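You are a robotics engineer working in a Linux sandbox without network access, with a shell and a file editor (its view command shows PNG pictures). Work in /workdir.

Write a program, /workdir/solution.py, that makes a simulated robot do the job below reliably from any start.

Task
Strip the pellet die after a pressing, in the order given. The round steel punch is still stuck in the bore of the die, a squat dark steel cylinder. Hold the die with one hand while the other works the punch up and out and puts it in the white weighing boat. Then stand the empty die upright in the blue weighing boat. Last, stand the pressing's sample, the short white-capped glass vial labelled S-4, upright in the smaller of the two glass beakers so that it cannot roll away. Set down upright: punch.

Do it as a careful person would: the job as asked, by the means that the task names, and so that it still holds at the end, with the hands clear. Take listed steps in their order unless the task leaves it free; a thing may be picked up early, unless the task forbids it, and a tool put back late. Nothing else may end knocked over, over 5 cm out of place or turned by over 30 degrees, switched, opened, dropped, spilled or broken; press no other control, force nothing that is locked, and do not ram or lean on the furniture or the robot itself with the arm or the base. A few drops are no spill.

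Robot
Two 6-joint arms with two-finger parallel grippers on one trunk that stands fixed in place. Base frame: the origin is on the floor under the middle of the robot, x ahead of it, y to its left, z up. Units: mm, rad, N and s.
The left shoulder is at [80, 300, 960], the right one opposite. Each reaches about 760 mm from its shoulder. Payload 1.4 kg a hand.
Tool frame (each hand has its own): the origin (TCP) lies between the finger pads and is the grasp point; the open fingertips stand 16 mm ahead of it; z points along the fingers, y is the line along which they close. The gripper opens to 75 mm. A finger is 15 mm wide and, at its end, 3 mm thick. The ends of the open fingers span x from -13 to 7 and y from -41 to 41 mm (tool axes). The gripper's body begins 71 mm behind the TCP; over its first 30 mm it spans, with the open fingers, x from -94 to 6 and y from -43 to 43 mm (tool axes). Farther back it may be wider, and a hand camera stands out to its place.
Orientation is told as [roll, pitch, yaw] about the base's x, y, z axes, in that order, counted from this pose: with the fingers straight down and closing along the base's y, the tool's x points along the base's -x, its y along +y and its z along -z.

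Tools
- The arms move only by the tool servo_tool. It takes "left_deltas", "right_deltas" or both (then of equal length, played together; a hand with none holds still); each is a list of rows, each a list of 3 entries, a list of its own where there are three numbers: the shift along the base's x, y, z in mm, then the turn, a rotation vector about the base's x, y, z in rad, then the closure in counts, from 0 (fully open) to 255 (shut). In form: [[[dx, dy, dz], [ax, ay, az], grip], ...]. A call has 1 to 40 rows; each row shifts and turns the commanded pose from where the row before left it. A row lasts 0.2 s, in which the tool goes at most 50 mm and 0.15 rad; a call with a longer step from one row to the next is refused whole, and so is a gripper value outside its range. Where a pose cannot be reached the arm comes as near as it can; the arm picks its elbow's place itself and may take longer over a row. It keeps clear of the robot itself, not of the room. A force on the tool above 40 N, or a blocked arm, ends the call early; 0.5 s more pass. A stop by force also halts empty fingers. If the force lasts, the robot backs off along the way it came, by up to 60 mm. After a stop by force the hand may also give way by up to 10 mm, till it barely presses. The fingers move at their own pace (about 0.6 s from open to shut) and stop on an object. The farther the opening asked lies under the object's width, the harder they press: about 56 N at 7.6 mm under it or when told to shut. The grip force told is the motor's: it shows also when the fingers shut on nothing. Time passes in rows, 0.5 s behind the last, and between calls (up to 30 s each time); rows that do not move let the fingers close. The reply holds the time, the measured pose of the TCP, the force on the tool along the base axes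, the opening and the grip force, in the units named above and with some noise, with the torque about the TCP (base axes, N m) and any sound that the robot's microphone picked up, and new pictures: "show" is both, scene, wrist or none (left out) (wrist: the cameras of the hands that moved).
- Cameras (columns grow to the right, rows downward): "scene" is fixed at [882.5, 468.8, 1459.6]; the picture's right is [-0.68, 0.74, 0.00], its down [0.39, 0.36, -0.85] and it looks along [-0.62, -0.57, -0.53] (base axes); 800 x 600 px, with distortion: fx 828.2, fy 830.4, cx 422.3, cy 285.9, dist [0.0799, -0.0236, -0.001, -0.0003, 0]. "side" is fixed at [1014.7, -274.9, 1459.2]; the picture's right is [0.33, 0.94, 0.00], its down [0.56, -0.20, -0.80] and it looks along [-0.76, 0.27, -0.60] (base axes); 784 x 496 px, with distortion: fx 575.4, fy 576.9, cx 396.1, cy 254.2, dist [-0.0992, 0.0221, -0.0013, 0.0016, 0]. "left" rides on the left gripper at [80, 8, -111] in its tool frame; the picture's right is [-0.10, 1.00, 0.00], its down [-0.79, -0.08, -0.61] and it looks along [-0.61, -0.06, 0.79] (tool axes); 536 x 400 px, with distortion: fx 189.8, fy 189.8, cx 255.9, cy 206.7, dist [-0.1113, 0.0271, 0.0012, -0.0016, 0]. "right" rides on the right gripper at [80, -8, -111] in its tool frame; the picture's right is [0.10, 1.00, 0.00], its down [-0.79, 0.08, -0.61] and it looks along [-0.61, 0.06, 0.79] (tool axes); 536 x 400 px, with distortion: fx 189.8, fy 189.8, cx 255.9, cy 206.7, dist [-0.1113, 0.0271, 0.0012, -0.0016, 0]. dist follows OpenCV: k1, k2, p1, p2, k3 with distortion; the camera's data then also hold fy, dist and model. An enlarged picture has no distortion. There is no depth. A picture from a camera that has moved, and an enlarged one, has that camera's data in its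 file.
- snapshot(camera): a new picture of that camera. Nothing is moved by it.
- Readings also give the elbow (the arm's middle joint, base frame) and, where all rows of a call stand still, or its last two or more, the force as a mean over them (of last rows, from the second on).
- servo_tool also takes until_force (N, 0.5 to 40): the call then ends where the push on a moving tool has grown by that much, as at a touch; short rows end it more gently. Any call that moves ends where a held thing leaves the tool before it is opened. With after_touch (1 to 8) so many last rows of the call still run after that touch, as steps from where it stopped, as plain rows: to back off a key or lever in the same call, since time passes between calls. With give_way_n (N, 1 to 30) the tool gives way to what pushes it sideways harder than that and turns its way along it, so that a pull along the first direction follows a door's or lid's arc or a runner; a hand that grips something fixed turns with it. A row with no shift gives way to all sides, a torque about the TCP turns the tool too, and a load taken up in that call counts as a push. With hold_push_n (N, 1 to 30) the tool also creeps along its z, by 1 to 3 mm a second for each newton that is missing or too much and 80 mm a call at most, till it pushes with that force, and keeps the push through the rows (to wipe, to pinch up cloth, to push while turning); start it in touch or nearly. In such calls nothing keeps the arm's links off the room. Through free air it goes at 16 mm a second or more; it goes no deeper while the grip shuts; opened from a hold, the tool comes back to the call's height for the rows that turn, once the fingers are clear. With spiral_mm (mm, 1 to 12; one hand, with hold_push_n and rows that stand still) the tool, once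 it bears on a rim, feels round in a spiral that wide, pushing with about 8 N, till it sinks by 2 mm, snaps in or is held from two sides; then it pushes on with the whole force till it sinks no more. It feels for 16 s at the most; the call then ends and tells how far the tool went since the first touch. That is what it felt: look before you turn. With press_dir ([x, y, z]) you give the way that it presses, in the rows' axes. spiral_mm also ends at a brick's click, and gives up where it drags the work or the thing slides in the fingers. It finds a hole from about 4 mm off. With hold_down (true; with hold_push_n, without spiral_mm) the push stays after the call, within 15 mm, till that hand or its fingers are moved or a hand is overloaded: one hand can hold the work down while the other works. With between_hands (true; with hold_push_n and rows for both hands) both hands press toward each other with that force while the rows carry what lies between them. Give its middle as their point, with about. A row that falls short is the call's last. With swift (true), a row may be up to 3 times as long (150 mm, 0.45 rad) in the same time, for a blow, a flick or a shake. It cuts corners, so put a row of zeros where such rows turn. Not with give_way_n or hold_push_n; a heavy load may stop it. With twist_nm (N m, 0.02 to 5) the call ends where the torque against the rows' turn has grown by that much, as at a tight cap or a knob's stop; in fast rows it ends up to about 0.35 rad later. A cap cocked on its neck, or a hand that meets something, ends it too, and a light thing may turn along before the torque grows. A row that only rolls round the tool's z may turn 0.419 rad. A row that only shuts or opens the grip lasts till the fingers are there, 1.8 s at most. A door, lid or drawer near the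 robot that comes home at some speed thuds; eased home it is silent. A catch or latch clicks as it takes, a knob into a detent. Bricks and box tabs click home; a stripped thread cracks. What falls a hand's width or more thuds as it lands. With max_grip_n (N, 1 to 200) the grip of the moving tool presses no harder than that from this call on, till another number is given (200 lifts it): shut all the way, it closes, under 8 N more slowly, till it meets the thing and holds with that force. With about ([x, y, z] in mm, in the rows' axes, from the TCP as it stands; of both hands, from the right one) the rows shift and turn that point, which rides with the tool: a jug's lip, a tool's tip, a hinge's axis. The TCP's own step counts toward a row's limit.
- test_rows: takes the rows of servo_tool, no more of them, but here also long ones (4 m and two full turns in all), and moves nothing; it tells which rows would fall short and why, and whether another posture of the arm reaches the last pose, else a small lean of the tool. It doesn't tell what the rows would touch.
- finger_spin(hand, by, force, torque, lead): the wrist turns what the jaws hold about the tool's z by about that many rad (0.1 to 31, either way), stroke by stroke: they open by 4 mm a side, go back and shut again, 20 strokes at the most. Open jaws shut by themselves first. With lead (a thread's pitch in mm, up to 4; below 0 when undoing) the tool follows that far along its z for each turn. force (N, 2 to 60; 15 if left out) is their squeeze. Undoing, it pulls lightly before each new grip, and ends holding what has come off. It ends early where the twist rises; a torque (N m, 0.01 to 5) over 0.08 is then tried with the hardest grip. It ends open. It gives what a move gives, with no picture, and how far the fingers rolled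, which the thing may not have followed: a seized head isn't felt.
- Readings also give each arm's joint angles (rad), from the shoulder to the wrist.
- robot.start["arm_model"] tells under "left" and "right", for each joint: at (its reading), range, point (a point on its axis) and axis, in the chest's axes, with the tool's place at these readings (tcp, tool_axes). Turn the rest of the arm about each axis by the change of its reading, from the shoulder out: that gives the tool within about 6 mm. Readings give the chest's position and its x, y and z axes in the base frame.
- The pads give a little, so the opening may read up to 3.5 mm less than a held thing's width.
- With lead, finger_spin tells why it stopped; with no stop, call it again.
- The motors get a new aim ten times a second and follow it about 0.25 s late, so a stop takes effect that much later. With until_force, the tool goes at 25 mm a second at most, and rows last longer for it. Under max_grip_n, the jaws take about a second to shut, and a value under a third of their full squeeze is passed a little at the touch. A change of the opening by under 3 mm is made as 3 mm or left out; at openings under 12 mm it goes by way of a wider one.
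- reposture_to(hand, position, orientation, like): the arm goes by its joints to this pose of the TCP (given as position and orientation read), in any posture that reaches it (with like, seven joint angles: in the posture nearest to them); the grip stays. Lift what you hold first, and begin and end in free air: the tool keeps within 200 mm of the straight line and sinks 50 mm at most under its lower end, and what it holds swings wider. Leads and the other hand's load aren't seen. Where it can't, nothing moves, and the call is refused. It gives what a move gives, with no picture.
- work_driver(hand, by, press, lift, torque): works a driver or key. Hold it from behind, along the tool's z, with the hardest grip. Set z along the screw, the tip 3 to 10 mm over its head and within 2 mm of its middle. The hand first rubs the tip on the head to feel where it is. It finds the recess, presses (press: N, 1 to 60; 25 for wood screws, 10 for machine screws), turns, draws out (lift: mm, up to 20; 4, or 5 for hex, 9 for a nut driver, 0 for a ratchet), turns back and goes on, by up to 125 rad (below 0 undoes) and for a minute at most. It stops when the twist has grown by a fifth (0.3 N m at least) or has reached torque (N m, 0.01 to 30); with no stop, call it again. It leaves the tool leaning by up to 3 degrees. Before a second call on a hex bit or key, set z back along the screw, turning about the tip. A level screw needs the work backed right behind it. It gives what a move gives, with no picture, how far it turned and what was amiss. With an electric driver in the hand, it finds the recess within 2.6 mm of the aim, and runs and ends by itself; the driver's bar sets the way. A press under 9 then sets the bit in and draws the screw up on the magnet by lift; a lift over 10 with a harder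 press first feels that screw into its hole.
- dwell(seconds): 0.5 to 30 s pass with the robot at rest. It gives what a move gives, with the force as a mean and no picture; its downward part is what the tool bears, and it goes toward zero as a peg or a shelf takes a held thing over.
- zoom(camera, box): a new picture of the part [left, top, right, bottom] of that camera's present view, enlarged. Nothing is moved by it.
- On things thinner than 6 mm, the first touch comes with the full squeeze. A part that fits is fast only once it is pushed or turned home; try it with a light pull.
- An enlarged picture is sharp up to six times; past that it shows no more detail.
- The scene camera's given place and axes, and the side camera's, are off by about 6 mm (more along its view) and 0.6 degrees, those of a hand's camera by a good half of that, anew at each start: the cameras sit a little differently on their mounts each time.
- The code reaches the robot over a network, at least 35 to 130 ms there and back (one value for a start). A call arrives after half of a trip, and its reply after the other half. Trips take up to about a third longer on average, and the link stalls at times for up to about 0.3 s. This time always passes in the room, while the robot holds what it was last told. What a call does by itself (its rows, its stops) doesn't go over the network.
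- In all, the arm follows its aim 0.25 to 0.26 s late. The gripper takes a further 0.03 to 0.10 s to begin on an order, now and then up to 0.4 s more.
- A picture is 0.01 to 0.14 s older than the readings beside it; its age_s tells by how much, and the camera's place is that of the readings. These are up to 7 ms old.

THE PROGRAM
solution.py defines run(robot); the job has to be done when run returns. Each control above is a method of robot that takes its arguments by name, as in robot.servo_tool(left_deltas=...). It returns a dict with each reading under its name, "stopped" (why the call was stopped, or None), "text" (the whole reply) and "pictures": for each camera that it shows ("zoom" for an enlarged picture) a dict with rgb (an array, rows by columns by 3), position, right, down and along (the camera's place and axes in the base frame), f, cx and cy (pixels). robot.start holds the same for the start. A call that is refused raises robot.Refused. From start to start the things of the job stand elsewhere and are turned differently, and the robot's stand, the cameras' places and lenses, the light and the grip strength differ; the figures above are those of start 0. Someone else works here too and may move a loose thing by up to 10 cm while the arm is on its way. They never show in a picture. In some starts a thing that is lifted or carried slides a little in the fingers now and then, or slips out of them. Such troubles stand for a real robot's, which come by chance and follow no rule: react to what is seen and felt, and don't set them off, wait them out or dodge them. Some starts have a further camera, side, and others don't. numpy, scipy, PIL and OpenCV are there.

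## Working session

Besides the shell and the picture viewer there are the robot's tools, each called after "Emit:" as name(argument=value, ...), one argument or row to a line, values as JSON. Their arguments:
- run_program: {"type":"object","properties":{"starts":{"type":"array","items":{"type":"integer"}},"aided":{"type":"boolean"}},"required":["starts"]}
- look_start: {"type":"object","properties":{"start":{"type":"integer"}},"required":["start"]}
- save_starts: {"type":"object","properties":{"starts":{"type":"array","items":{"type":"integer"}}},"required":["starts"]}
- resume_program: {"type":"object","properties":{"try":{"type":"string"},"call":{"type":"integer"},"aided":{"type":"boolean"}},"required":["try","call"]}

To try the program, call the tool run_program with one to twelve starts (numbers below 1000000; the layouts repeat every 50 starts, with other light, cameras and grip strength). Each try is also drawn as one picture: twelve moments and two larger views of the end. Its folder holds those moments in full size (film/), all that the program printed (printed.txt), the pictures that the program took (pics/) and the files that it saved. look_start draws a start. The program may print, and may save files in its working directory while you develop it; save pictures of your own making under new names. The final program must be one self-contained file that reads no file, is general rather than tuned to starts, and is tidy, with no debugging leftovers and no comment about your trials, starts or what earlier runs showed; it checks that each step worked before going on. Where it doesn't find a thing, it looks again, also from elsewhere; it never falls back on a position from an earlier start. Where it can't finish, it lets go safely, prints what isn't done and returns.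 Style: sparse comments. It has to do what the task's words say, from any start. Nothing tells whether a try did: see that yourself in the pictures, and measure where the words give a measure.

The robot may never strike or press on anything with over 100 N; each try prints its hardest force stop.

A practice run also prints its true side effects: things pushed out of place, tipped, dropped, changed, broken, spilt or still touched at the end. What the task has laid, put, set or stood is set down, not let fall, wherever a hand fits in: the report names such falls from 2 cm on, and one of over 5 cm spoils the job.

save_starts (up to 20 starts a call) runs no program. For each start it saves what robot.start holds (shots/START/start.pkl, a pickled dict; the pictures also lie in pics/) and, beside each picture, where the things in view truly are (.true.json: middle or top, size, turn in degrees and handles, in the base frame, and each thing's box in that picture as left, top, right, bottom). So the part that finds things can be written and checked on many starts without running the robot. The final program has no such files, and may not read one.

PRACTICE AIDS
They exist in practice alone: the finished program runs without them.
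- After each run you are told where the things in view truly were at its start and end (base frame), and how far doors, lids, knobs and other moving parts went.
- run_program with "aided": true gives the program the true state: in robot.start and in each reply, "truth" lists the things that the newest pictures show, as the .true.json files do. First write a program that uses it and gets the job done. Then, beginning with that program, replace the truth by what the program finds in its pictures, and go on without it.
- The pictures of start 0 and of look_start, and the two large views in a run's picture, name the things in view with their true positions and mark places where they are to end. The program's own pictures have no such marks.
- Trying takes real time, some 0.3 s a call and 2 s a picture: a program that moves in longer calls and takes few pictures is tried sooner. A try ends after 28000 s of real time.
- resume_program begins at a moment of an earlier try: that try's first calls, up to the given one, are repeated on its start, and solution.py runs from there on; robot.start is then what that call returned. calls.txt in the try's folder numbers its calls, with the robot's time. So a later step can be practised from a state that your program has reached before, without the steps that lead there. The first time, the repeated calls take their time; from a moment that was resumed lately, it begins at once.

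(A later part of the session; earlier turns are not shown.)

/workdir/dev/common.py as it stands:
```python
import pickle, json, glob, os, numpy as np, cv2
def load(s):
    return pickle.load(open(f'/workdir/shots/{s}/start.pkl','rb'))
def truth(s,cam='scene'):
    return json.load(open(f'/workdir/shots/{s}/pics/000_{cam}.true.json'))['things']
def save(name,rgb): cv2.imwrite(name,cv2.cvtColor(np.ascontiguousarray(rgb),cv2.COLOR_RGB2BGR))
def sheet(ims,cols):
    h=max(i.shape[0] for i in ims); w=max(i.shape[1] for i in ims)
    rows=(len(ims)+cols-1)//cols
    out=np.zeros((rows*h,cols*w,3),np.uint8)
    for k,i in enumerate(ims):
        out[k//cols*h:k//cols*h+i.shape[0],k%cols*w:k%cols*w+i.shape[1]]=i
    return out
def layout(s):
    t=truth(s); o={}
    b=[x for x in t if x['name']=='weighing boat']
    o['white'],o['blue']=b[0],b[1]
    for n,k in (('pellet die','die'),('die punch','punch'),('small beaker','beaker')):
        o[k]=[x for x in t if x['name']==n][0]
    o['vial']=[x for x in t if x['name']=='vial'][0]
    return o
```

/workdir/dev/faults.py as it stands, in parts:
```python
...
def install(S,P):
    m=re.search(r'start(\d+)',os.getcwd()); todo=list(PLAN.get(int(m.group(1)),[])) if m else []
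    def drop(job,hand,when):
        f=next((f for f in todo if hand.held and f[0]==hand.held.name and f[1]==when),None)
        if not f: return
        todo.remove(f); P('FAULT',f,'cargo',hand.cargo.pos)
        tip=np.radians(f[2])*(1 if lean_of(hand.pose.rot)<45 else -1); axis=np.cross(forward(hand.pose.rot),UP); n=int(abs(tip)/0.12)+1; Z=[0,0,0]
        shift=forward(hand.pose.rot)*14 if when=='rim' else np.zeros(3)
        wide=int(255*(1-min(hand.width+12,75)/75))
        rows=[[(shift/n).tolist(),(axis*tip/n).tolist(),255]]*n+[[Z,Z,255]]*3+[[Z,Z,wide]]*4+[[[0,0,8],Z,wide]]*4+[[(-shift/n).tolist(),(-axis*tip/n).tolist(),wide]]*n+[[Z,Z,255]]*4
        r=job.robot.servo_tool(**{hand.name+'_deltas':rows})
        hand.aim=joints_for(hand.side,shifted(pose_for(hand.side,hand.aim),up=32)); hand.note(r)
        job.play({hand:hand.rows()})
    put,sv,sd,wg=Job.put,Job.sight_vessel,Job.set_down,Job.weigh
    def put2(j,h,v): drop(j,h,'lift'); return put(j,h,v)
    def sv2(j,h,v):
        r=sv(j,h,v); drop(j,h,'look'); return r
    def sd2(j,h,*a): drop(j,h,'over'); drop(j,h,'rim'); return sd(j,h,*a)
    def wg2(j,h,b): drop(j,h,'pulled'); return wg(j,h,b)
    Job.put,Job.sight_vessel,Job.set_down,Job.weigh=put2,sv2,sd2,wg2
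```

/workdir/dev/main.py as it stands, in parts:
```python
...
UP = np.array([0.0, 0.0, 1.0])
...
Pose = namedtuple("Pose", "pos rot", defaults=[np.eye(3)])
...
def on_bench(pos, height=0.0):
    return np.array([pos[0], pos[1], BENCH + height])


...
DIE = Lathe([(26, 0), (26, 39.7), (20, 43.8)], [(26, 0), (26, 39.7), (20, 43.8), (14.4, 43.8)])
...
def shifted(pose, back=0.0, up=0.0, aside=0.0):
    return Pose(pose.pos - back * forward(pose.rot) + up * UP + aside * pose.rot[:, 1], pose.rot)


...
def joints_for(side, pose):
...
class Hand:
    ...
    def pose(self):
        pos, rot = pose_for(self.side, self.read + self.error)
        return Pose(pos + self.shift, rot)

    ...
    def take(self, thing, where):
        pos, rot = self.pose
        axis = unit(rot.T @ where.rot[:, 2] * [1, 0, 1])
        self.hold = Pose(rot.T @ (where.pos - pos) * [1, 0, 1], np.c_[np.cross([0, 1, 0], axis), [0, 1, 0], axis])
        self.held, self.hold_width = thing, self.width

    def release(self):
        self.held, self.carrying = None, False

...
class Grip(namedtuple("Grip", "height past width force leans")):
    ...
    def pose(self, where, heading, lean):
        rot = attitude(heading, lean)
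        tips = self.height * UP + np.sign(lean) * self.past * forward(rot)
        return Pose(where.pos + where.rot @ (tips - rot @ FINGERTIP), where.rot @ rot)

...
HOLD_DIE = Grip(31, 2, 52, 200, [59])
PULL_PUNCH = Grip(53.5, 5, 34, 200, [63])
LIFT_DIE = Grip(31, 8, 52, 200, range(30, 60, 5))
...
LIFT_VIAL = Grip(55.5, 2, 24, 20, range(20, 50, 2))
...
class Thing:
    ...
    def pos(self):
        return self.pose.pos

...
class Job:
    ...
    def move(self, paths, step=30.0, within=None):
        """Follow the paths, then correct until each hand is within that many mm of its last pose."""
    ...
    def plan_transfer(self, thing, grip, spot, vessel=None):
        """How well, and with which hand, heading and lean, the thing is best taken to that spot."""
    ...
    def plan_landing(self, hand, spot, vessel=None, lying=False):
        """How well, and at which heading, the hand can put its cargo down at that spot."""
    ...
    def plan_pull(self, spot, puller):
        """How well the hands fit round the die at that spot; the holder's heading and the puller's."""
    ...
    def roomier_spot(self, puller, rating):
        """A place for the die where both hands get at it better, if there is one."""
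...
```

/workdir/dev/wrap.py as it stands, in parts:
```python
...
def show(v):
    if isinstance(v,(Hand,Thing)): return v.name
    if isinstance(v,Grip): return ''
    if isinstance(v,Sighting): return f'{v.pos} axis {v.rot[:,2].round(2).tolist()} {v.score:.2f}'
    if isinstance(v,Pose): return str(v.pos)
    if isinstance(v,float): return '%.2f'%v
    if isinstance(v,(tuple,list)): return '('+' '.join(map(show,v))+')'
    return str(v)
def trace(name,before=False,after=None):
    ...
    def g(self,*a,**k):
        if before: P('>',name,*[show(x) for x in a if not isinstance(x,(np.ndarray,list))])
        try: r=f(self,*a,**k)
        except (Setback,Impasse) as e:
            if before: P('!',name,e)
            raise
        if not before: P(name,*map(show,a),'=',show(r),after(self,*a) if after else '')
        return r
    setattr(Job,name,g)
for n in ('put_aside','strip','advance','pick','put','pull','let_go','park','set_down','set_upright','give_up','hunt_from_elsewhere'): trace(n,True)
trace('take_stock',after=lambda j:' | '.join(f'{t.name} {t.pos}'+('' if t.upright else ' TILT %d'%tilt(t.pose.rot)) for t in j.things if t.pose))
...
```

```bash
cd /workdir; sed -n 420,850p dev/main.py
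```

```text
def forward(rot):
    return unit(np.cross(rot[:, 1], UP))


def lean_of(rot):
    return float(np.degrees(np.arctan2(rot[:, 2] @ forward(rot), -rot[2, 2])))


def landing(shape, hold, foot, heading, lying=False):
    """The hand's pose in which what it holds rests at that place."""
    axis = hold.rot[:, 2]
    across = unit([0, 1, 0] - axis[1] * axis)
    posture = turn(UP * np.radians(heading)) @ tipped(0, lying * np.copysign(LYING, -axis[0]))
    rot = posture @ np.array([np.cross(across, axis), across, axis])
    return Pose(foot + from_foot(shape, posture) - rot @ hold.pos, rot)


def shifted(pose, back=0.0, up=0.0, aside=0.0):
    return Pose(pose.pos - back * forward(pose.rot) + up * UP + aside * pose.rot[:, 1], pose.rot)


def distance(a, b, lever):
    return max(np.linalg.norm(b.pos - a.pos), lever * np.linalg.norm(turn_of(b.rot @ a.rot.T)))


def between(a, b, step):
    spin, count = turn_of(b.rot @ a.rot.T), int(distance(a, b, 250) / step) + 1
    return [Pose(a.pos + t * (b.pos - a.pos), turn(t * spin) @ a.rot) for t in np.linspace(0, 1, count + 1)[1:]]


def joints_for(side, pose):
    x, y, h = pose.pos + pose.rot @ WRIST - [60, 300 * side, 960]
    swing = np.arctan2(y, x)
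    local = turn(-UP * swing) @ pose.rot
    z = local[:, 2]
    pitch = np.arctan2(z[0], z[2]) % (2 * np.pi)
    r, h = np.hypot(x, y) - 20 - LINK * np.sin(pitch), h - LINK * np.cos(pitch)
    bend = np.arccos(np.clip((r * r + h * h - UPPER ** 2 - FORE ** 2) / (2 * UPPER * FORE), -1, np.cos(LOW[2] - CRANK)))
    shoulder = np.arctan2(r, h) - np.arctan2(FORE * np.sin(bend), UPPER + FORE * np.cos(bend))
    level = np.array([np.cos(pitch), 0, -np.sin(pitch)])
    roll = np.arctan2(np.cross(level, local[:, 0]) @ z, level @ local[:, 0])
    return np.array([swing, shoulder, bend + CRANK, pitch - shoulder - bend - CRANK, np.arcsin(np.clip(z[1], -1, 1)), roll])


def pose_for(side, q):
    angles = np.array([q[1], q[1] + q[2] - CRANK, q[1] + q[2] + q[3]])
    lengths = np.array([UPPER, FORE, LINK])
    swing = turn(UP * q[0])
    rot = swing @ turn([0, angles[2], 0]) @ turn([-q[4], 0, 0]) @ turn(UP * q[5])
    wrist = swing @ [20 + lengths @ np.sin(angles), 0, lengths @ np.cos(angles)] + [60, 300 * side, 960]
    return Pose(wrist - rot @ WRIST, rot)


def jacobian_for(side, q):
    here = pose_for(side, q)
    nudged = [pose_for(side, q + 1e-5 * e) for e in np.eye(6)]
    return np.array([np.r_[p.pos - here.pos, turn_of(p.rot @ here.rot.T)] for p in nudged]).T / 1e-5


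@lru_cache
def hand_spheres(opening):
    """The hand as spheres (x, y, z, radius) in the tool frame."""
    spheres = [(80, 0, -111, 20), (55, 0, -115, 7), (35, 0, -118, 7), (15, 0, -121, 7), (-44, 0, -185, 42)]
    spheres += [(-44, 0, z, 32) for z in (-105, -130, -155)]
    spheres += [(x, y, -78, 10) for x in (-84, -64, -44, -24, -4) for y in (-35, -18, 0, 18, 35)]
    for z, edge in ((15, -7), (10, -11), (4, -16), (-4, -22), (-14, -30), (-24, -38), (-35, -47), (-46, -64), (-60, -92)):
        r = 3.5 - z / 8
        spheres += [(x, s * (opening / 2 + r), z, r) for x in np.linspace(edge + r, 6 - r, 5) for s in (1, -1)]
    return np.array(spheres, float)


def clearance(spheres, obstacles):
    gaps = [99.0]
    for middle, radius, top in obstacles:
        beside, above = np.hypot(*(spheres[:, :2] - middle).T) - radius, spheres[:, 2] - top
        gap = np.where((beside > 0) & (above > 0), np.hypot(beside, above), np.maximum(beside, above))
        gaps.append((gap - spheres[:, 3]).min())
    return min(gaps)


def gap_between(a, b):
    return (cdist(a[:, :3], b[:, :3]) - a[:, None, 3] - b[None, :, 3]).min()


class Hand:
    """One arm. Its readings are off by joint errors that are learnt from what its camera sees."""

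    def __init__(self, name, start):
        self.name, self.side = name, 1 if name == "left" else -1
        self.error, self.shift = np.zeros(6), np.zeros(3)
        self.doubt = np.diag(np.square([0.015, 0.015, 0.015, 0.04, 0.04, 0.04]))
        self.slack = np.zeros(6)
        self.opening, self.load = OPEN, 0.0
        self.held = self.hold = self.hold_width = None
        self.carrying = False
        self.note(start)
        self.aim = self.looked_from = self.read
        self.lens = start["pictures"][name]
        self.mount = np.zeros(3)
        view, (pos, rot) = View(self.lens), self.pose
        self.eye, self.eye_axes = rot.T @ (view.eye - pos), view.axes @ rot
        self.home = Pose(np.array([340.0, 330.0 * self.side, BENCH + 200]), attitude(0, 40))

    def note(self, reading):
        rot = Rotation.from_euler("xyz", reading[self.name + "_orientation"]).as_matrix() @ DOWN
        self.read = joints_for(self.side, Pose(np.array(reading[self.name + "_position"]), rot))
        self.width = reading[self.name + "_width"]

    @property
    def pose(self):
        pos, rot = pose_for(self.side, self.read + self.error)
        return Pose(pos + self.shift, rot)

    def reading_at(self, pose):
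        return joints_for(self.side, Pose(pose.pos - self.shift, pose.rot)) - self.error

    @property
    def bias(self):
        """What the aim leads the joints by, apart from play and load."""
        return self.aim - self.read - PLAY * self.slack - self.load * self.give(self.read)

    def give(self, joints):
        """How far the joints yield to each newton of downward force."""
        return jacobian_for(self.side, joints)[2] / 1000 / STIFFNESS

    def bearing(self, bias):
        """The downward force on the hand, from how far the joints lag."""
        give = self.give(self.read)
        return self.load + give @ (self.bias - bias) / (give @ give)

    def ease(self, pose):
        """1 well within the joints' ranges, 0 at their ends."""
        q = self.reading_at(pose)
        return min(1.0, (np.minimum(q - LOW, HIGH - q) / [0.3, 0.3, 0.5, 0.3, 0.3, 0.3]).min())

    def rows(self, waypoints=(), step=30.0, load=None, bias=None):
        """Servo rows through the waypoints that make up for the joints' play and for the load."""
        bias = self.bias if bias is None else bias
        path = [self.pose]
        for pose in waypoints:
            path += between(path[-1], pose, step)
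        joints = [self.reading_at(pose) for pose in path]
        loads = np.linspace(self.load, self.load if load is None else load, len(path))
        closure = int(round(255 * (1 - self.opening / OPEN)))
        rows = []
        for before, q, self.load in zip(joints, joints[1:], loads[1:]):
            travel = np.sign(q - before) * np.maximum(np.abs(q - before) - 0.001, 0)
            self.slack = np.clip(self.slack + travel / 0.0015, -1, 1)
            aim = np.clip(q + bias + PLAY * self.slack + self.load * self.give(q), LOW - 0.03, HIGH + 0.03)
            old, new = pose_for(self.side, self.aim), pose_for(self.side, aim)
            shift, spin = new.pos - old.pos, turn_of(new.rot @ old.rot.T)
            count = int(max(np.linalg.norm(shift) / 49, np.linalg.norm(spin) / 0.147)) + 1
            rows += [[(shift / count).tolist(), (spin / count).tolist(), closure]] * count
            self.aim = aim
        return rows or [[[0, 0, 0], [0, 0, 0], closure]]

    def view(self, picture=None):
        view = View(picture or self.lens)
        if picture:
            rot = view.axes.T @ self.eye_axes
            self.read = joints_for(self.side, Pose(view.eye - rot @ self.eye, rot))
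        pos, rot = self.pose
        view.eye, view.axes = pos + rot @ (self.eye + self.mount), self.eye_axes @ rot.T
        return view

    def learn(self, seen, where):
        """Correct the hand's pose so that what was seen comes near the pose expected; returns the thing's pose."""
        moved = min(np.linalg.norm(self.read - self.looked_from), 1.0)
        self.looked_from = self.read
        self.doubt = self.doubt + np.diag(np.square(np.array([1, 1, 1, 3, 3, 3]) * (0.001 + 0.005 * moved)))
        old, upright = self.pose, tilt(where.rot) < UPRIGHT
        j = jacobian_for(self.side, self.read + self.error)
        effect = np.r_[j[:3] + np.cross(j[3:].T, seen.pos - old.pos).T, j[3:5]]
        miss = np.r_[where.pos - seen.pos, np.cross(seen.rot[:, 2], where.rot[:, 2])[:2]]
        noise = np.diag(np.square([12, 12, 0.7, 0.012, 0.012] if upright else [12, 12, 3, 0.15, 0.15]))
        gain = self.doubt @ effect.T @ np.linalg.inv(effect @ self.doubt @ effect.T + noise)
        self.error = self.error + gain @ miss
        self.doubt = self.doubt - gain @ effect @ self.doubt
        spin = self.pose.rot @ old.rot.T
        unshifted = self.pose.pos + spin @ (seen.pos - old.pos) - self.shift
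        self.shift = np.clip(where.pos - unshifted, -18, 18) * [1, 1, 0]
        pos = unshifted + self.shift
        return Pose(np.r_[pos[:2], where.pos[2]]) if upright else Pose(pos, spin @ seen.rot)

    def take(self, thing, where):
        pos, rot = self.pose
        axis = unit(rot.T @ where.rot[:, 2] * [1, 0, 1])
        self.hold = Pose(rot.T @ (where.pos - pos) * [1, 0, 1], np.c_[np.cross([0, 1, 0], axis), [0, 1, 0], axis])
        self.held, self.hold_width = thing, self.width

    def release(self):
        self.held, self.carrying = None, False

    @property
    def cargo(self):
        pos, rot = self.pose
        return Pose(pos + rot @ self.hold.pos, rot @ self.hold.rot)

    def landing(self, foot, heading, lying=False):
        return landing(self.held.shape, self.hold, foot, heading, lying)

    def spheres(self):
        spheres = hand_spheres(round(self.width))
        return np.r_[spheres, placed(self.held.shape.hull, self.hold)] if self.held else spheres


# The things of the job.

class Grip(namedtuple("Grip", "height past width force leans")):
    """The fingertips' height and reach past the thing's axis, its width there, the squeeze and the leans that suit."""

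    def pose(self, where, heading, lean):
        rot = attitude(heading, lean)
        tips = self.height * UP + np.sign(lean) * self.past * forward(rot)
        return Pose(where.pos + where.rot @ (tips - rot @ FINGERTIP), where.rot @ rot)

    def hold(self, lean):
        pos, rot = self.pose(Pose(np.zeros(3)), 0, lean)
        return Pose(-rot.T @ pos, rot.T)

    @property
    def opening(self):
        return min(self.width + 22, OPEN)


ANY_LEAN = [*range(30, 70, 5), *range(-30, -70, -5)]
CROSSWISE = [*range(70, 155, 10), *range(-70, -155, -10)]
HOLD_DIE = Grip(31, 2, 52, 200, [59])
PULL_PUNCH = Grip(53.5, 5, 34, 200, [63])
LIFT_DIE = Grip(31, 8, 52, 200, range(30, 60, 5))
LIFT_PUNCH = Grip(44, 5, 34, 200, range(30, 70, 5))
LIFT_VIAL = Grip(55.5, 2, 24, 20, range(20, 50, 2))
DIE_GRIPS = LIFT_DIE, LIFT_DIE._replace(leans=ANY_LEAN), Grip(20, 8, 52, 200, CROSSWISE)
PUNCH_GRIPS = LIFT_PUNCH, LIFT_PUNCH._replace(leans=ANY_LEAN), Grip(18, 5, 28.4, 200, CROSSWISE)
VIAL_GRIPS = LIFT_VIAL, Grip(38, 4, 27, 20, ANY_LEAN), Grip(24, 4, 27, 20, CROSSWISE)
ROUNDS = 20


class Thing:
    """Something on the bench. What is handled has grips to lift it, to stand it up and to lay it down."""

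    def __init__(self, name, shape, grips=(None, None, None), seat=0.0, blue=None):
        self.name, self.shape, self.seat, self.blue = name, shape, seat, blue
        self.lift, self.righting, self.laying = grips
        self.pose, self.dropped = None, False

    @property
    def pos(self):
        return self.pose.pos

    @property
    def upright(self):
        return tilt(self.pose.rot) < UPRIGHT

    @property
    def obstacle(self):
        points = placed(self.shape.hull, self.pose)
        middle = points[:, :2].mean(0)
        return Obstacle(middle, np.hypot(*(points[:, :2] - middle).T).max(), points[:, 2].max())

    def coloured_like(self, view, seen):
        return self.blue is None or (blueness(view, seen) > 0.15) == self.blue

    def is_in(self, vessel, within=28):
        return bool(self.pose and vessel.pose) and apart(self.obstacle.middle, vessel.pos) < within


class Job:
    def __init__(self, robot):
        self.robot = robot
        self.hands = self.left, self.right = Hand("left", robot.start), Hand("right", robot.start)
        self.fixed = {name: robot.start["pictures"][name] for name in ("scene", "side") if name in robot.start["pictures"]}
        self.sag = dict.fromkeys(self.fixed, 0.0)
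        self.die = Thing("die", loaded_die(0), DIE_GRIPS, seat=7.0)
        self.punch = Thing("punch", PUNCH, PUNCH_GRIPS, seat=3.0)
        self.vial = Thing("vial", VIAL, VIAL_GRIPS, seat=4.0)
        self.white = Thing("white boat", BOAT, blue=False)
        self.blue = Thing("blue boat", BOAT, blue=True)
        self.beaker = Thing("small beaker", BEAKER)
        self.vessels = [self.blue, self.white, self.beaker]
        self.things = self.vessels + [self.die, self.vial, self.punch]
        self.chores = [(self.punch, self.white), (self.die, self.blue), (self.vial, self.beaker)]
        self.footings, self.misses, self.pinning = [], [], []

    def other(self, hand):
        return self.right if hand is self.left else self.left

    # Moving

    def play(self, rows, **options):
        length = max(map(len, rows.values()))
        rows = {hand: own + hand.rows() * (length - len(own)) for hand, own in rows.items()}
        for k in range(0, length, 40):
            reply = self.robot.servo_tool(**{hand.name + "_deltas": own[k:k + 40] for hand, own in rows.items()}, **options)
            trouble = reply["stopped"]
            for hand in self.hands:
                hand.note(reply)
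                if hand.held and hand.width < hand.hold_width - 7:
                    trouble = f"the {hand.held.name} left the fingers"
                    hand.held.pose, hand.held.dropped = Pose(on_bench(hand.cargo.pos)), True
                    hand.release()
            if trouble:
                for hand in rows:
                    hand.aim, hand.load = hand.read, 0.0
                raise Setback(trouble)

    def move(self, paths, step=30.0, within=None):
        """Follow the paths, then correct until each hand is within that many mm of its last pose."""
        for _ in range(6):
            self.play({hand: hand.rows(path, step) for hand, path in paths.items()})
            paths = {hand: path[-1:] for hand, path in paths.items() if within and distance(hand.pose, path[-1], 70) > within}
            if not paths:
                return
        for hand, path in paths.items():
            if distance(hand.pose, path[-1], 70) > 4 + 2 * within:
                raise Setback(f"the {hand.name} hand doesn't get to its place")

    def grip(self, hand, opening, force=200):
        hand.opening = opening
        self.play({hand: hand.rows()}, max_grip_n=force)

    def obstacles(self, *but):
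        carried = [hand.held for hand in self.hands if hand.carrying]
        return [thing.obstacle for thing in self.things if thing.pose and thing not in carried and thing not in but]

    def route(self, hand, goal, margin):
        """A way that passes just high enough over all that stands about; it ends at the goal or above it."""
        path = [hand.pose] + between(hand.pose, goal, 25)
        spheres, obstacles, needs = hand.spheres(), self.obstacles(), []
        for pose in path:
            x, y, z, r = placed(spheres, pose).T
            floor = np.full_like(z, BENCH)
            for middle, radius, top in obstacles:
                over = np.hypot(x - middle[0], y - middle[1]) < radius + r + margin
                floor[over] = np.maximum(floor[over], top)
            needs.append(pose.pos[2] + (floor + 0.7 * margin + r - z).max())
        return [Pose(np.r_[pos[:2], max(pos[2], *needs[max(k - 1, 0):k + 2])], rot) for k, (pos, rot) in enumerate(path)]

    def park(self, hand):
        if hand.pose.pos[2] < BENCH + 80:
            self.move({hand: [shifted(hand.pose, up=45)]}, 12)
        if distance(hand.pose, hand.home, 70) > 40:
            self.move({hand: self.route(hand, hand.home, 35)}, 45)

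    # Looking

    def placed_view(self, camera, picture=None):
        if isinstance(camera, Hand):
            return camera.view(picture)
        view = View(picture or self.fixed[camera])
        view.eye[2] += self.sag[camera]
        return view

    def picture(self, camera, point=None, radius=None):
        name = camera.name if isinstance(camera, Hand) else camera
        if point is None:
            return self.placed_view(camera, self.robot.snapshot(camera=name)["pictures"][name])
        box = self.placed_view(camera).box(point, radius)
        return self.placed_view(camera, self.robot.zoom(camera=name, box=box)["pictures"]["zoom"])

    def covers(self, camera, point):
        view = self.placed_view(camera)
        return view.shows(view.project(point))

    def calibrate(self, hand):
        """Find where the hand's camera sits by its view of the open fingers."""
        best = 0.5
        for lean in (40, 25, 55, 15):
            self.move({hand: [Pose(hand.home.pos, attitude(0, lean))]})
            view = self.picture(hand, hand.pose.pos, 50)
            seen = search(view, OpenFingers(), hand.pose, [5, 5, 5, 0.003, 0.003, 0.003], 10, np.arange(-15, 16, 3))
            if seen.score > best:
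                best, hand.mount = seen.score, hand.mount + hand.pose.rot.T @ (hand.pose.pos - seen.pos)
            if best > 0.68:
                return

    def resting(self, view, thing, seen):
        """The sighting slid along the line of sight until the thing rests on the die, in a vessel or on the bench."""
        if seen is None or seen.score < LIKELY or not thing.coloured_like(view, seen):
            return None
        rot = tipped(bearing_of(seen.rot), tilt(seen.rot)) if thing.lift and tilt(seen.rot) >= UPRIGHT else np.eye(3)
        ray = middle_of(thing.shape, seen) - view.eye
        over_foot = middle_of(thing.shape, Pose(from_foot(thing.shape, rot), rot))[2]
        floors = [(self.die.pos[2] + DIE_TOP, self.die)] if thing is self.punch and tilt(rot) < UPRIGHT else []
        floors += [(BENCH + thing.seat, vessel) for vessel in self.vessels if vessel.pose]
        for floor, base in floors + [(BENCH, None)]:
            foot = view.eye + ray * (floor + over_foot - view.eye[2]) / ray[2] - over_foot * UP
            if base and apart(foot, base.pos) < 28:
                break
        return Sighting(foot + from_foot(thing.shape, rot), rot, seen.score)

    def inspect(self, camera, thing, guess, reach):
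        """A close look for the thing in about the pose guessed."""
        middle = middle_of(thing.shape, guess)
        if not self.covers(camera, middle):
            return None
        view = self.picture(camera, middle, 45 + reach)
        if isinstance(camera, Hand):
            seen = search(view, thing.shape, guess, HAND_SPREAD, reach, np.linspace(-30, 30, 5))
        else:
            seen = search(view, thing.shape, guess, LOOSE_SPREAD if thing.lift else FIXED_SPREAD, reach)
            if thing.shape is BOAT and seen.score > 0.72:
                self.sag[camera] += 0.6 * (BENCH - seen.pos[2])
        return self.resting(view, thing, seen)

    def study(self, camera, thing, guess):
        """A close look round the place guessed for the thing in any posture."""
        spot = on_bench(middle_of(thing.shape, guess), 20)
        if not thing.lift or not self.covers(camera, spot):
            return None
        view = self.picture(camera, spot, 80)
        return self.resting(view, thing, any_posture(view, thing.shape, spot))

    def hunt(self, camera, thing, area):
        """Close looks at the likeliest places in that area; a thing that was handled may have fallen over."""
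        view = self.picture(camera)
        guesses = [guess for guess in scan(view, thing.shape, area, 0, 7) if thing.coloured_like(view, guess)]
        if not (thing.lift and thing.pose):
            yield from (self.inspect(camera, thing, guess, 12) for guess in guesses)
            return
        studied = []
        for guess in sorted(guesses + scan(view, thing.shape, area, LYING, 10), key=lambda guess: -guess.score):
            spot = middle_of(thing.shape, guess)
            if len(studied) < 5 and all(apart(spot, other) > 35 for other in studied):
                studied.append(spot)
                yield self.study(camera, thing, guess)

    def from_above(self, hand, spot, height, looks):
        """The best of those looks, taken with the hand that high over the spot."""
        heading = np.degrees(np.arctan2(spot[1] - 300 * hand.side, spot[0] - 60))
        poses = [Pose(on_bench([min(spot[0], 570), spot[1]], height), attitude(heading, lean)) for lean in (5, 15, 30)]
```

```bash
cd /workdir; sed -n 850,1275p dev/main.py
```

```text
        poses = [Pose(on_bench([min(spot[0], 570), spot[1]], height), attitude(heading, lean)) for lean in (5, 15, 30)]
        self.move({hand: self.route(hand, next((p for p in poses if hand.ease(p) > 0.2), poses[-1]), 35)}, 45)
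        seen = best_of(looks, SURE)
        self.park(hand)
        return seen

    def rounds_of_looks(self, thing, wide):
        """From where the thing was last seen to the whole bench; for a thing not seen yet, all in one round."""
        area = around(thing.pos, 300) if thing.pose else AREA
        afar = chain.from_iterable(self.hunt(camera, thing, area) for camera in self.fixed)
        by_hand = (self.from_above(hand, [x, 150 * hand.side], 170, self.hunt(hand, thing, area))
                   for x in (400, 520) for hand in self.hands)
        if not thing.pose:
            return [chain(afar, by_hand)]
        there = chain((self.inspect(camera, thing, thing.pose, 20) for camera in self.fixed),
                      (self.study(camera, thing, thing.pose) for camera in self.fixed))
        near = chain.from_iterable(self.hunt(camera, thing, around(thing.pos, 140)) for camera in self.fixed)
        return [there, near, afar, by_hand] if wide else [there, near]

    def plausible(self, thing, seen):
        """Whether the sighting tells nothing that would call for a second look."""
        if seen.score > SURE or not (thing.lift and thing.pose):
            return True
        return not thing.dropped and tilt(seen.rot) < UPRIGHT and apart(seen.pos, thing.pos) < 25

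    def locate(self, thing, wide=True):
        best = None
        for looks in self.rounds_of_looks(thing, wide):
            seen = best_of(looks, SURE)
            settled = seen and self.plausible(thing, seen)
            if seen and not settled:
                hand = self.left if seen.pos[1] > 0 else self.right
                second = map(self.study, [hand], [thing], [seen])
                seen = best_of([seen, self.from_above(hand, middle_of(thing.shape, seen), 120, second)])
            best = best_of([best, seen])
            if settled or best and best.score > FAIR:
                break
        if best:
            thing.pose = Pose(best.pos, best.rot)
            self.footings.append(best.pos[:2])
        return best is not None

    def look_for_punch_in_die(self):
        """Give the die the shape that fits it best: empty, or with the punch drawn some way out."""
        shapes = [DIE] + [loaded_die(rise) for rise in range(0, 37, 3)]
        scores = np.zeros(len(shapes))
        for camera in self.fixed:
            view = self.picture(camera, self.die.pos + 45 * self.die.pose.rot[:, 2], 70)
            body = search(view, DIE, self.die.pose, FIXED_SPREAD, 20)
            scores += [refine(view, shape, body, body, FIXED_SPREAD / 2).score for shape in shapes]
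        self.die.shape = shapes[scores.argmax()]
        if self.die.shape is not DIE:
            self.punch.pose = None

    def take_stock(self):
        """Find everything anew. A boat that isn't found lying flat may be tipped by what rests on its rim."""
        in_doubt = self.punch.pose and apart(self.punch.pos, self.die.pos) < 45
        if in_doubt:
            self.die.shape = DIE
        self.pinning = []
        for thing in self.things:
            if thing is self.punch and in_doubt:
                self.look_for_punch_in_die()
            if thing is self.punch and self.die.shape is not DIE:
                continue
            loads = [load for load, _ in self.chores if thing in self.vessels and load.is_in(thing, 65)]
            if not self.locate(thing, wide=not loads):
                if not loads:
                    raise Impasse(f"the {thing.name} isn't to be seen")
                self.pinning += loads if thing.shape is BOAT else []

    def sight(self, hand, thing, where, reach):
        """The thing's pose as this hand's camera has it; None if it isn't near the pose expected."""
        view = self.picture(hand, middle_of(thing.shape, where), 45 + reach)
        if hand.held:
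            view.hide(placed(hand.held.shape.hull, hand.cargo)[:, :3])
        seen = search(view, thing.shape, where, HAND_SPREAD, reach, np.linspace(-0.6, 0.6, 5) * reach)
        seen = best_depth(view, thing.shape, seen, where)
        enough = LIKELY if tilt(where.rot) < UPRIGHT else 0.38
        if seen.score < enough or not thing.coloured_like(view, seen) or tilt(where.rot.T @ seen.rot) > 12:
            return None
        return hand.learn(seen, where) if apart(seen.pos, where.pos) < reach + 5 else None

    def check_hold(self, hand):
        """Measure anew how the cargo sits in the fingers."""
        cargo, hold = hand.cargo, hand.hold
        shape = LABELLED_VIAL if hand.held is self.vial else hand.held.shape
        view = self.picture(hand, middle_of(shape, cargo), 48)
        view.eye, view.axes = hand.eye + hand.mount, hand.eye_axes
        seen = refine(view, shape, hold, hold, HELD_SPREAD / [8, 1, 8, 1, 12, 1], 1.5)
        swings = [turn([0, a, 0]) @ hold.rot for a in np.arange(-0.3, 0.31, 0.1)]
        slid = search(view, shape, hold, HELD_SPREAD, 15, (-8, 0, 8), swings)
        if slid.score > seen.score + 0.07:
            seen = slid
        if seen.score > 0.35:
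            hand.hold = Pose(seen.pos, seen.rot)

    # Choosing poses

    def rating(self, hand, poses, opening, obstacles):
        """At most 1; above 0 where all the poses are in reach and the hand is clear of everything."""
        ease = 1.0
        for pose in poses:
            ease = min(ease, hand.ease(pose))
            if ease <= 0:
                return ease - 2
        spheres, other = np.vstack([placed(hand_spheres(round(opening)), pose) for pose in poses]), self.other(hand)
        gap = min(clearance(spheres, obstacles), gap_between(spheres, placed(other.spheres(), other.pose)) - 15)
        over_bench = (spheres[:, 2] - spheres[:, 3]).min() - BENCH
        wrist = joints_for(hand.side, poses[0])[4:]
        return min(ease, gap / 25, (over_bench - 2) / 4) - 0.03 * np.abs(wrist).sum()

    def stations(self, grasp):
        """The poses from which the hand looks on its way to the grasp, and the grasp."""
        top = grasp.pos[2] - BENCH
        back = np.interp(lean_of(grasp.rot), [-40, 15, 34, 55], [-0.3, 0.3, 0.3, 1])
        return [shifted(grasp, 60 * back, max(50, 120 - top)), shifted(grasp, 25 * back, max(30, 80 - top)),
                shifted(grasp, 12 * back, 10), grasp]

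    def pick_rating(self, hand, where, grip, heading, lean, obstacles):
        missed = sum(hand is by and apart(where.pos, pos) < 15 and abs(heading - at) < 20 for by, pos, at in self.misses)
        poses = self.stations(grip.pose(where, heading, lean))[::-1]
        rating = self.rating(hand, poses, grip.opening, obstacles)
        return rating * 0.6 ** missed if rating > 0 else rating

    def place_rating(self, hand, pose, thing, obstacles, rim):
        return self.rating(hand, [pose, shifted(pose, up=rim + 12)], 2 * thing.shape.radius + 10, obstacles)

    def plan_transfer(self, thing, grip, spot, vessel=None):
        """How well, and with which hand, heading and lean, the thing is best taken to that spot."""
        beside = self.obstacles(thing, *(v for v in self.vessels if thing.is_in(v)))
        there, rim = self.obstacles(thing, vessel), vessel.shape.height if vessel else 0
        headings = (np.degrees(bearing_of(thing.pose.rot)) + np.arange(0, 360, 10)) % 360 - 180
        options = []
        for lean in grip.leans:
            landings = [landing(thing.shape, grip.hold(lean), spot, h, grip is thing.laying) for h in HEADINGS[::2]]
            for hand in self.hands:
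                pick, heading = max((self.pick_rating(hand, thing.pose, grip, h, lean, beside), h) for h in headings)
                place = max(self.place_rating(hand, pose, thing, there, rim) for pose in landings)
                rating = min(pick, place, 0.75) + 0.02 * (pick + place)
                options.append((rating - 0.012 * (abs(lean) - grip.leans[0]) * thing.upright, rating, hand.name, heading, lean))
        _, rating, name, heading, lean = max(options)
        return Plan(rating, grip, getattr(self, name), heading, lean)

    def plan_landing(self, hand, spot, vessel=None, lying=False):
        """How well, and at which heading, the hand can put its cargo down at that spot."""
        obstacles, rim, options = self.obstacles(vessel), vessel.shape.height if vessel else 0, []
        for heading in HEADINGS:
            pose = hand.landing(spot, heading, lying)
            swing = np.linalg.norm(turn_of(pose.rot @ hand.pose.rot.T))
            if swing < 2.6:
                options.append((self.place_rating(hand, pose, hand.held, obstacles, rim) - 0.02 * swing, heading))
        return max(options, default=(-2, 0))

    def plan_pull(self, spot, puller):
        """How well the hands fit round the die at that spot; the holder's heading and the puller's."""
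        obstacles, choices = self.obstacles(self.die), []
        for hand, grip in ((self.other(puller), HOLD_DIE), (puller, PULL_PUNCH)):
            options = [(self.pick_rating(hand, Pose(spot), grip, h, grip.leans[0], obstacles), h)
                       for h in HEADINGS[HEADINGS * hand.side <= -30]]
            choices.append(options)
        pairs = [(min(a, b, (45 - skew) / 25) - 0.002 * skew, h, k)
                 for a, h in choices[0] for b, k in choices[1] for skew in [abs(abs(h - k) - 180)]]
        return max(pairs)

    def free_spots(self, thing, near):
        """Clear places, nearest first, within the part of the bench that things were seen to stand on."""
        known, obstacles = cv2.convexHull(np.array(self.footings, np.float32)), self.obstacles(thing)
        spots = [on_bench(near[:2] + [x, y]) for x in range(-240, 241, 20) for y in range(-240, 241, 20)]
        spots = [spot for spot in spots if cv2.pointPolygonTest(known, tuple(spot[:2]), True) > -25
                 and all(apart(spot, middle) > thing.shape.radius + radius + 25 for middle, radius, _ in obstacles)]
        return sorted(spots, key=lambda spot: apart(spot, near))

    # Handling

    def approach(self, hand, thing, grip, heading, lean, where, stages):
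        """Go through those stations, looking at each; returns the thing's pose as this hand sees it."""
        for stage in stages:
            station = self.stations(grip.pose(where, heading, lean))[stage]
            if stage == 0:
                hand.opening = grip.opening
                path = self.route(hand, station, 35)
            elif stage == 1:
                path = [shifted(station, up=hand.pose.pos[2] - station.pos[2]), station]
            else:
                path = [station]
            self.move({hand: path}, (45, 20, 12, 6)[stage], within=(6, 3, 2.5, 1.3)[stage])
            if stage < 3:
                where = self.sight(hand, thing, where, (33, 12, 6)[stage])
                if where is None:
                    self.misses.append((hand, thing.pos, heading))
                    raise Setback(f"the {thing.name} isn't where it was")
        return where

    def close_on(self, hand, thing, grip, where):
        self.grip(hand, 0, grip.force)
        if abs(hand.width - grip.width + 1) > 4:
            self.grip(hand, grip.opening)
            raise Setback(f"the fingers missed the {thing.name}")
        hand.take(thing, where)

    def pick(self, thing, plan):
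        """Lift the thing as planned; returns the hand that carries it."""
        rating, grip, hand, heading, lean = plan
        if rating < (-0.3 if grip is thing.lift else -0.65):
            raise Impasse(f"no hand has room and reach to move the {thing.name}")
        where = self.approach(hand, thing, grip, heading, lean, thing.pose, range(4))
        bias, grasp = hand.bias, hand.pose
        self.close_on(hand, thing, grip, where)
        hand.carrying = True
        self.move({hand: [shifted(grasp, up=14)]}, 7, within=3)
        hand.load = float(np.clip(hand.bearing(bias), 0, 9))
        self.check_hold(hand)
        return hand

    def set_down(self, hand, pose, gap):
        """Lower the cargo until it bears on what is under it, and let go."""
        self.move({hand: [shifted(pose, up=5)]}, 8, within=1.3)
        self.play({hand: hand.rows([shifted(pose, up=-1)], 1.5, load=-0.6)})
        above = hand.pose.pos[2] - pose.pos[2]
        if above > 7:
            raise Setback(f"the {hand.held.name} doesn't go all the way down")
        hand.held.pose, hand.held.dropped = Pose(hand.cargo.pos - above * UP, pose.rot @ hand.hold.rot), False
        self.let_go(hand, gap)

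    def let_go(self, hand, gap):
        here = hand.pose
        hand.release()
        self.grip(hand, min(hand.width + gap, OPEN))
        hand.load = 0.0
        self.move({hand: [shifted(here, up=50)]}, 12)

    def pose_in(self, hand, vessel, spot, heading, height):
        """The hand's pose with its cargo that high over the spot; in the beaker the fingers have to fit in as well."""
        pose = hand.landing(on_bench(spot, height), heading)
        if vessel is not self.beaker:
            return pose
        lean, tips = lean_of(pose.rot), pose.pos + pose.rot @ FINGERTIP
        past = (tips - spot) @ forward(pose.rot)
        too_deep = BENCH + BEAKER.height - (22 - 0.2 * lean) - tips[2]
        return shifted(pose, -np.clip(0.48 * (lean - 14.5) - past, 0, 8), max(too_deep, 0))

    def sight_vessel(self, hand, vessel):
        """Carry the cargo low to the vessel's side; returns the vessel's pose and the heading for it."""
        for attempt in range(4):
            rating, heading = self.plan_landing(hand, on_bench(vessel.pos, hand.held.seat), vessel)
            if rating < -0.3:
                raise Setback(f"the {hand.name} hand doesn't get at the {vessel.name}")
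            low = hand.landing(on_bench(vessel.pos, 34 if vessel.shape is BOAT else 15), heading)
            looks = [shifted(low, back, 0, side * aside) for back, aside in ((25, 70), (60, 55)) for side in (1, -1)]
            routes = [self.route(hand, look, 18) for look in looks if hand.ease(look) > 0.1]
            routes.sort(key=lambda route: 2 * route[-1].pos[2] + apart(route[-1].pos, hand.pose.pos))
            routes.append(self.route(hand, low, 18))
            self.move({hand: routes[attempt % 2 and len(routes) > 1]}, 25)
            where = self.sight(hand, vessel, vessel.pose, 30)
            if where:
                return where, heading
            if not self.locate(vessel, wide=False):
                break
        raise Setback(f"the {vessel.name} isn't where it was")

    def put(self, hand, vessel):
        """Stand the cargo in the vessel."""
        vessel.pose, heading = self.sight_vessel(hand, vessel)
        self.check_hold(hand)
        over = self.pose_in(hand, vessel, vessel.pos, heading, vessel.shape.height + 8)
        self.move({hand: self.route(hand, over, 11) + [over]}, 18, within=4)
        if vessel is self.beaker:
            self.move({hand: [self.pose_in(hand, vessel, vessel.pos, heading, 22)]}, 14, within=2)
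        where = self.sight(hand, vessel, vessel.pose, 10)
        if where is None:
            raise Setback(f"the {vessel.name} isn't where it was")
        vessel.pose = where
        self.check_hold(hand)
        self.set_down(hand, self.pose_in(hand, vessel, where.pos, heading, hand.held.seat), 3.5 if vessel is self.beaker else 13)

    def put_aside(self, hand, spots):
        """Put the cargo on the first of those spots that suits the hand, else on the best; what is held crosswise is laid."""
        lying, options = tilt(DOWN @ hand.hold.rot) > 68, []
        for spot in spots[:80]:
            options.append((*self.plan_landing(hand, spot, lying=lying), spot))
            if options[-1][0] > 0.4:
                break
        rating, heading, spot = max(options, key=lambda option: option[0], default=(-1, 0, None))
        if rating < -0.3:
            raise Setback(f"there is no free place for the {hand.held.name}")
        over = hand.landing(spot + 15 * UP, heading, lying)
        self.move({hand: self.route(hand, over, 20) + [over]}, 25, within=3)
        self.check_hold(hand)
        self.set_down(hand, hand.landing(spot, heading, lying), 13)

    def pull(self, puller, bias, length):
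        """Draw the punch straight up while the other hand presses the die to the bench."""
        holder = self.other(puller)
        start, steady, steady_bias = puller.pose, holder.pose, holder.bias
        force, rise = PUNCH_WEIGHT, 0.0
        for stroke in range(40):
            twist = turn(UP * 0.06 * (-1) ** stroke * (force > 2 * PUNCH_WEIGHT))
            axis = start.pos + start.rot @ puller.hold.pos
            goal = Pose(axis + twist @ (start.pos - axis) + (rise + 7) * UP, twist @ start.rot)
            puller.load = force
            self.play({puller: puller.rows([goal], 3, bias=bias),
                       holder: holder.rows([steady], load=-force - 1, bias=steady_bias)})
            gained = puller.pose.pos[2] - start.pos[2] - rise
            rise += gained
            if rise > length:
                return
            force = np.clip(force + np.clip(1 - gained / 5, -1, 1), PUNCH_WEIGHT, 25)
        raise Setback("the punch won't come out")

    # The steps of the job

    def roomier_spot(self, puller, rating):
        """A place for the die where both hands get at it better, if there is one."""
        best, found = rating + 0.15, None
        for spot in self.free_spots(self.die, self.die.pos)[:150]:
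            rating = self.plan_pull(spot, puller)[0] - apart(spot, self.die.pos) / 2000
            if rating > best:
                best, found = rating, spot
            if best > 0.75:
                break
        return found

    def strip(self):
        die = self.die
        puller = self.left if self.white.pos[1] > die.pos[1] else self.right
        holder = self.other(puller)
        rating, hold_heading, pull_heading = self.plan_pull(die.pos, puller)
        spot = self.roomier_spot(puller, rating) if rating < 0.45 else None
        if spot is not None:
            self.put_aside(self.pick(die, self.plan_transfer(die, die.lift, spot)), [spot])
            return
        if rating < 0:
            raise Impasse("the hands don't fit round the die")
        rise = die.shape.height - PUNCH.height - PUNCH_SEAT
        head = PULL_PUNCH._replace(height=PULL_PUNCH.height + rise)
        hold = holder, die, HOLD_DIE, hold_heading, HOLD_DIE.leans[0]
        held_at = self.approach(*hold, die.pose, (0, 1))
        pulled_at = self.approach(puller, die, head, pull_heading, head.leans[0], die.pose, range(4))
        bias = puller.bias
        self.close_on(puller, self.punch, head, Pose(pulled_at.pos + (PUNCH_SEAT + rise) * UP))
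        self.close_on(holder, die, HOLD_DIE, self.approach(*hold, held_at, (2, 3)))
        out = shifted(puller.pose, up=50 - rise)
        self.punch.pose = die.pose
        self.pull(puller, bias, 42 - rise)
        die.shape, puller.carrying, puller.load = DIE, True, PUNCH_WEIGHT
        self.move({puller: [out, shifted(out, 50)]}, 13)
        self.put(puller, self.white)

    def set_upright(self, thing):
        """Stand the thing on a free place; if no hand can do that from how it lies, lay it down anew."""
        if thing.is_in(self.beaker):
            raise Impasse(f"the {thing.name} leans in the beaker, where the fingers don't get at it")
        spots = self.free_spots(thing, thing.pos)
        if not spots:
            raise Impasse(f"there is no free place for the {thing.name}")
        spot = max(spots[:40:8], key=lambda spot: clearance(np.r_[spot, 0][None], self.obstacles(thing)))
        plan = self.plan_transfer(thing, thing.righting, spot)
        if plan.rating < 0 and not thing.upright:
            plan = max(plan, self.plan_transfer(thing, thing.laying, spot), key=lambda plan: plan.rating)
        self.put_aside(self.pick(thing, plan), [spot] + spots)

    def advance(self, thing, vessel):
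        stuck = self.die.shape is not DIE
        thing = self.pinning[0] if self.pinning else self.die if stuck else thing
        if self.pinning or not thing.upright:
            self.set_upright(thing)
        elif stuck:
            self.strip()
        else:
            plan = self.plan_transfer(thing, thing.lift, on_bench(vessel.pos, thing.seat), vessel)
            self.put(self.pick(thing, plan), vessel)

    def clear_hands(self):
        """Set down what is carried, let go and draw back."""
        for hand in sorted(self.hands, key=lambda hand: (hand.carrying, -hand.pose.pos[2])):
            if hand.carrying:
                self.put_aside(hand, self.free_spots(hand.held, hand.cargo.pos))
            elif hand.held:
                self.play({hand: hand.rows([hand.pose], load=0.0)})
                self.let_go(hand, 22)
            self.park(hand)

    def left_to_do(self):
        return [(thing, vessel) for thing, vessel in self.chores
                if not (thing.is_in(vessel) and thing.upright) or thing in self.pinning
                or thing.dropped and vessel.shape is BOAT]

    def work(self):
        self.move({hand: [shifted(hand.pose, up=100), hand.home] for hand in self.hands}, 45)
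        for hand in self.hands:
            self.calibrate(hand)
        for _ in range(ROUNDS):
            try:
                self.clear_hands()
                self.take_stock()
                if not self.left_to_do():
                    return
                self.advance(*self.left_to_do()[0])
            except Setback as setback:
                print(f"Setback: {setback}.")
        raise Impasse("too many setbacks")

    def give_up(self):
        """Draw back; what finds no better place is lowered where it is."""
        for attempt in range(3):
            try:
                for hand in self.hands:
                    if hand.carrying and attempt:
                        self.move({hand: [shifted(hand.pose, up=BENCH - hand.cargo.pos[2])]}, 8)
                        self.let_go(hand, 13)
                self.clear_hands()
                return
            except Setback as setback:
                print(f"Setback: {setback}.")


def run(robot):
    job = Job(robot)
    try:
        job.work()
        print("Done: the punch, the die and the vial stand in their places.")
    except (Impasse, Setback, robot.Refused) as reason:
        job.give_up()
        undone = ", ".join(f"{thing.name} into the {vessel.name}" for thing, vessel in job.left_to_do())
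        print(f"Stopped because {reason}. Not done: {undone or 'the last check'}.")
```

```bash
cd /workdir/dev; python - <<'E'
import re
s=open('faults.py').read()
s=s.replace("put,sv,sd,wg=Job.put,Job.sight_vessel,Job.set_down,Job.weigh","put,sv,sd,wg=Job.put,Job.sight_vessel,Job.set_down,Job.pull")
s=s.replace("def wg2(j,h,b): drop(j,h,'pulled'); return wg(j,h,b)","""def wg2(j,h,*a):
        r=wg(j,h,*a)
        if any(f[1]=='pulled' for f in todo): j.move({h:[shifted(h.pose,up=8)]},13); drop(j,h,'pulled')
        return r""")
s=s.replace("Job.set_down,Job.weigh=","Job.set_down,Job.pull=")
open('faults.py','w').write(s)
s=open('wrap.py').read()
s=s.replace("    if isinstance(v,Grip): return ''","    if isinstance(v,Grip): return 'g%g'%v.height")
s=s.replace("'give_up','hunt_from_elsewhere')","'give_up','from_above')")
s=s.replace("if not isinstance(x,(np.ndarray,list))])","if isinstance(x,(Hand,Thing,Plan,Pose,float,int))])")
open('wrap.py','w').write(s)
E
cat > t5.py <<'E'
from main import *
from common import load,layout
import time,sys
class R: pass
for s in range(int(sys.argv[1]),int(sys.argv[2])):
    r=R(); r.start=load(s); j=Job(r); lay=layout(s); t=time.time()
    for h in j.hands: h.read=h.aim=joints_for(h.side,h.home)
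    for k in ('die','white','blue','vial','beaker'): getattr(j,k).pose=Pose(on_bench(lay[k]['centre'])); j.footings.append(getattr(j,k).pos[:2])
    a=j.plan_pull(j.die.pos,j.left); mv=''
    if a[0]<0.45:
        spot=j.roomier_spot(j.left,a[0])
        if spot is None: mv='NO SPOT'
        else:
            p=j.plan_transfer(j.die,LIFT_DIE,spot); mv='move %.2f by %s (%.2f)'%(a[0],(spot-j.die.pos)[:2].astype(int),p[0]); j.die.pose=Pose(spot); a=j.plan_pull(spot,j.left)
    j.die.shape=DIE
    j.right.read=joints_for(-1,HOLD_DIE.pose(j.die.pose,a[1],59)); j.right.width=52
    j.left.read=joints_for(1,PULL_PUNCH.pose(j.die.pose,a[2],63)); j.left.take(j.punch,Pose(j.die.pos+8*UP)); j.left.carrying=True
    w=j.plan_landing(j.left,j.white.pos+3*UP,j.white); j.left.release(); j.punch.pose=j.white.pose
    for h in j.hands: h.read=h.aim=joints_for(h.side,h.home)
    b=j.plan_transfer(j.die,LIFT_DIE,j.blue.pos+7*UP,j.blue); j.die.pose=j.blue.pose
    c=j.plan_transfer(j.vial,LIFT_VIAL,j.beaker.pos+3*UP,j.beaker)
    print(s,'pull %.2f %d %d'%a,'white %.2f %d'%w,'| die %.2f'%b[0],b.hand.name[0],'%d %d'%b[3:],'| vial %.2f'%c[0],c.hand.name[0],'%d %d'%c[3:],round(time.time()-t),mv,flush=True)
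E
python -m pyflakes main.py 2>/dev/null; python t5.py 0 6
```

```text
0 pull 0.85 70 -90 white 0.97 -20 | die 0.79 r 30 35 | vial 0.79 r 10 20 2 move 0.25 by [-40 -20] (0.79)
1 pull 0.89 95 -85 white 0.97 -10 | die 0.79 r 30 35 | vial 0.79 r 10 32 1 
2 pull 0.54 75 -75 white 0.98 -25 | die 0.79 r 40 30 | vial 0.79 r 10 40 2 move 0.12 by [-20  20] (0.79)
3 pull 0.54 40 -110 white 0.96 -15 | die 0.79 r 10 30 | vial 0.79 r 10 20 1 
4 pull 0.91 105 -60 white 0.95 -50 | die 0.79 r 50 30 | vial 0.79 r 90 20 1 
5 pull 0.82 95 -65 white 0.98 -15 | die 0.79 l -30 45 | vial 0.79 r 20 30 1 
```

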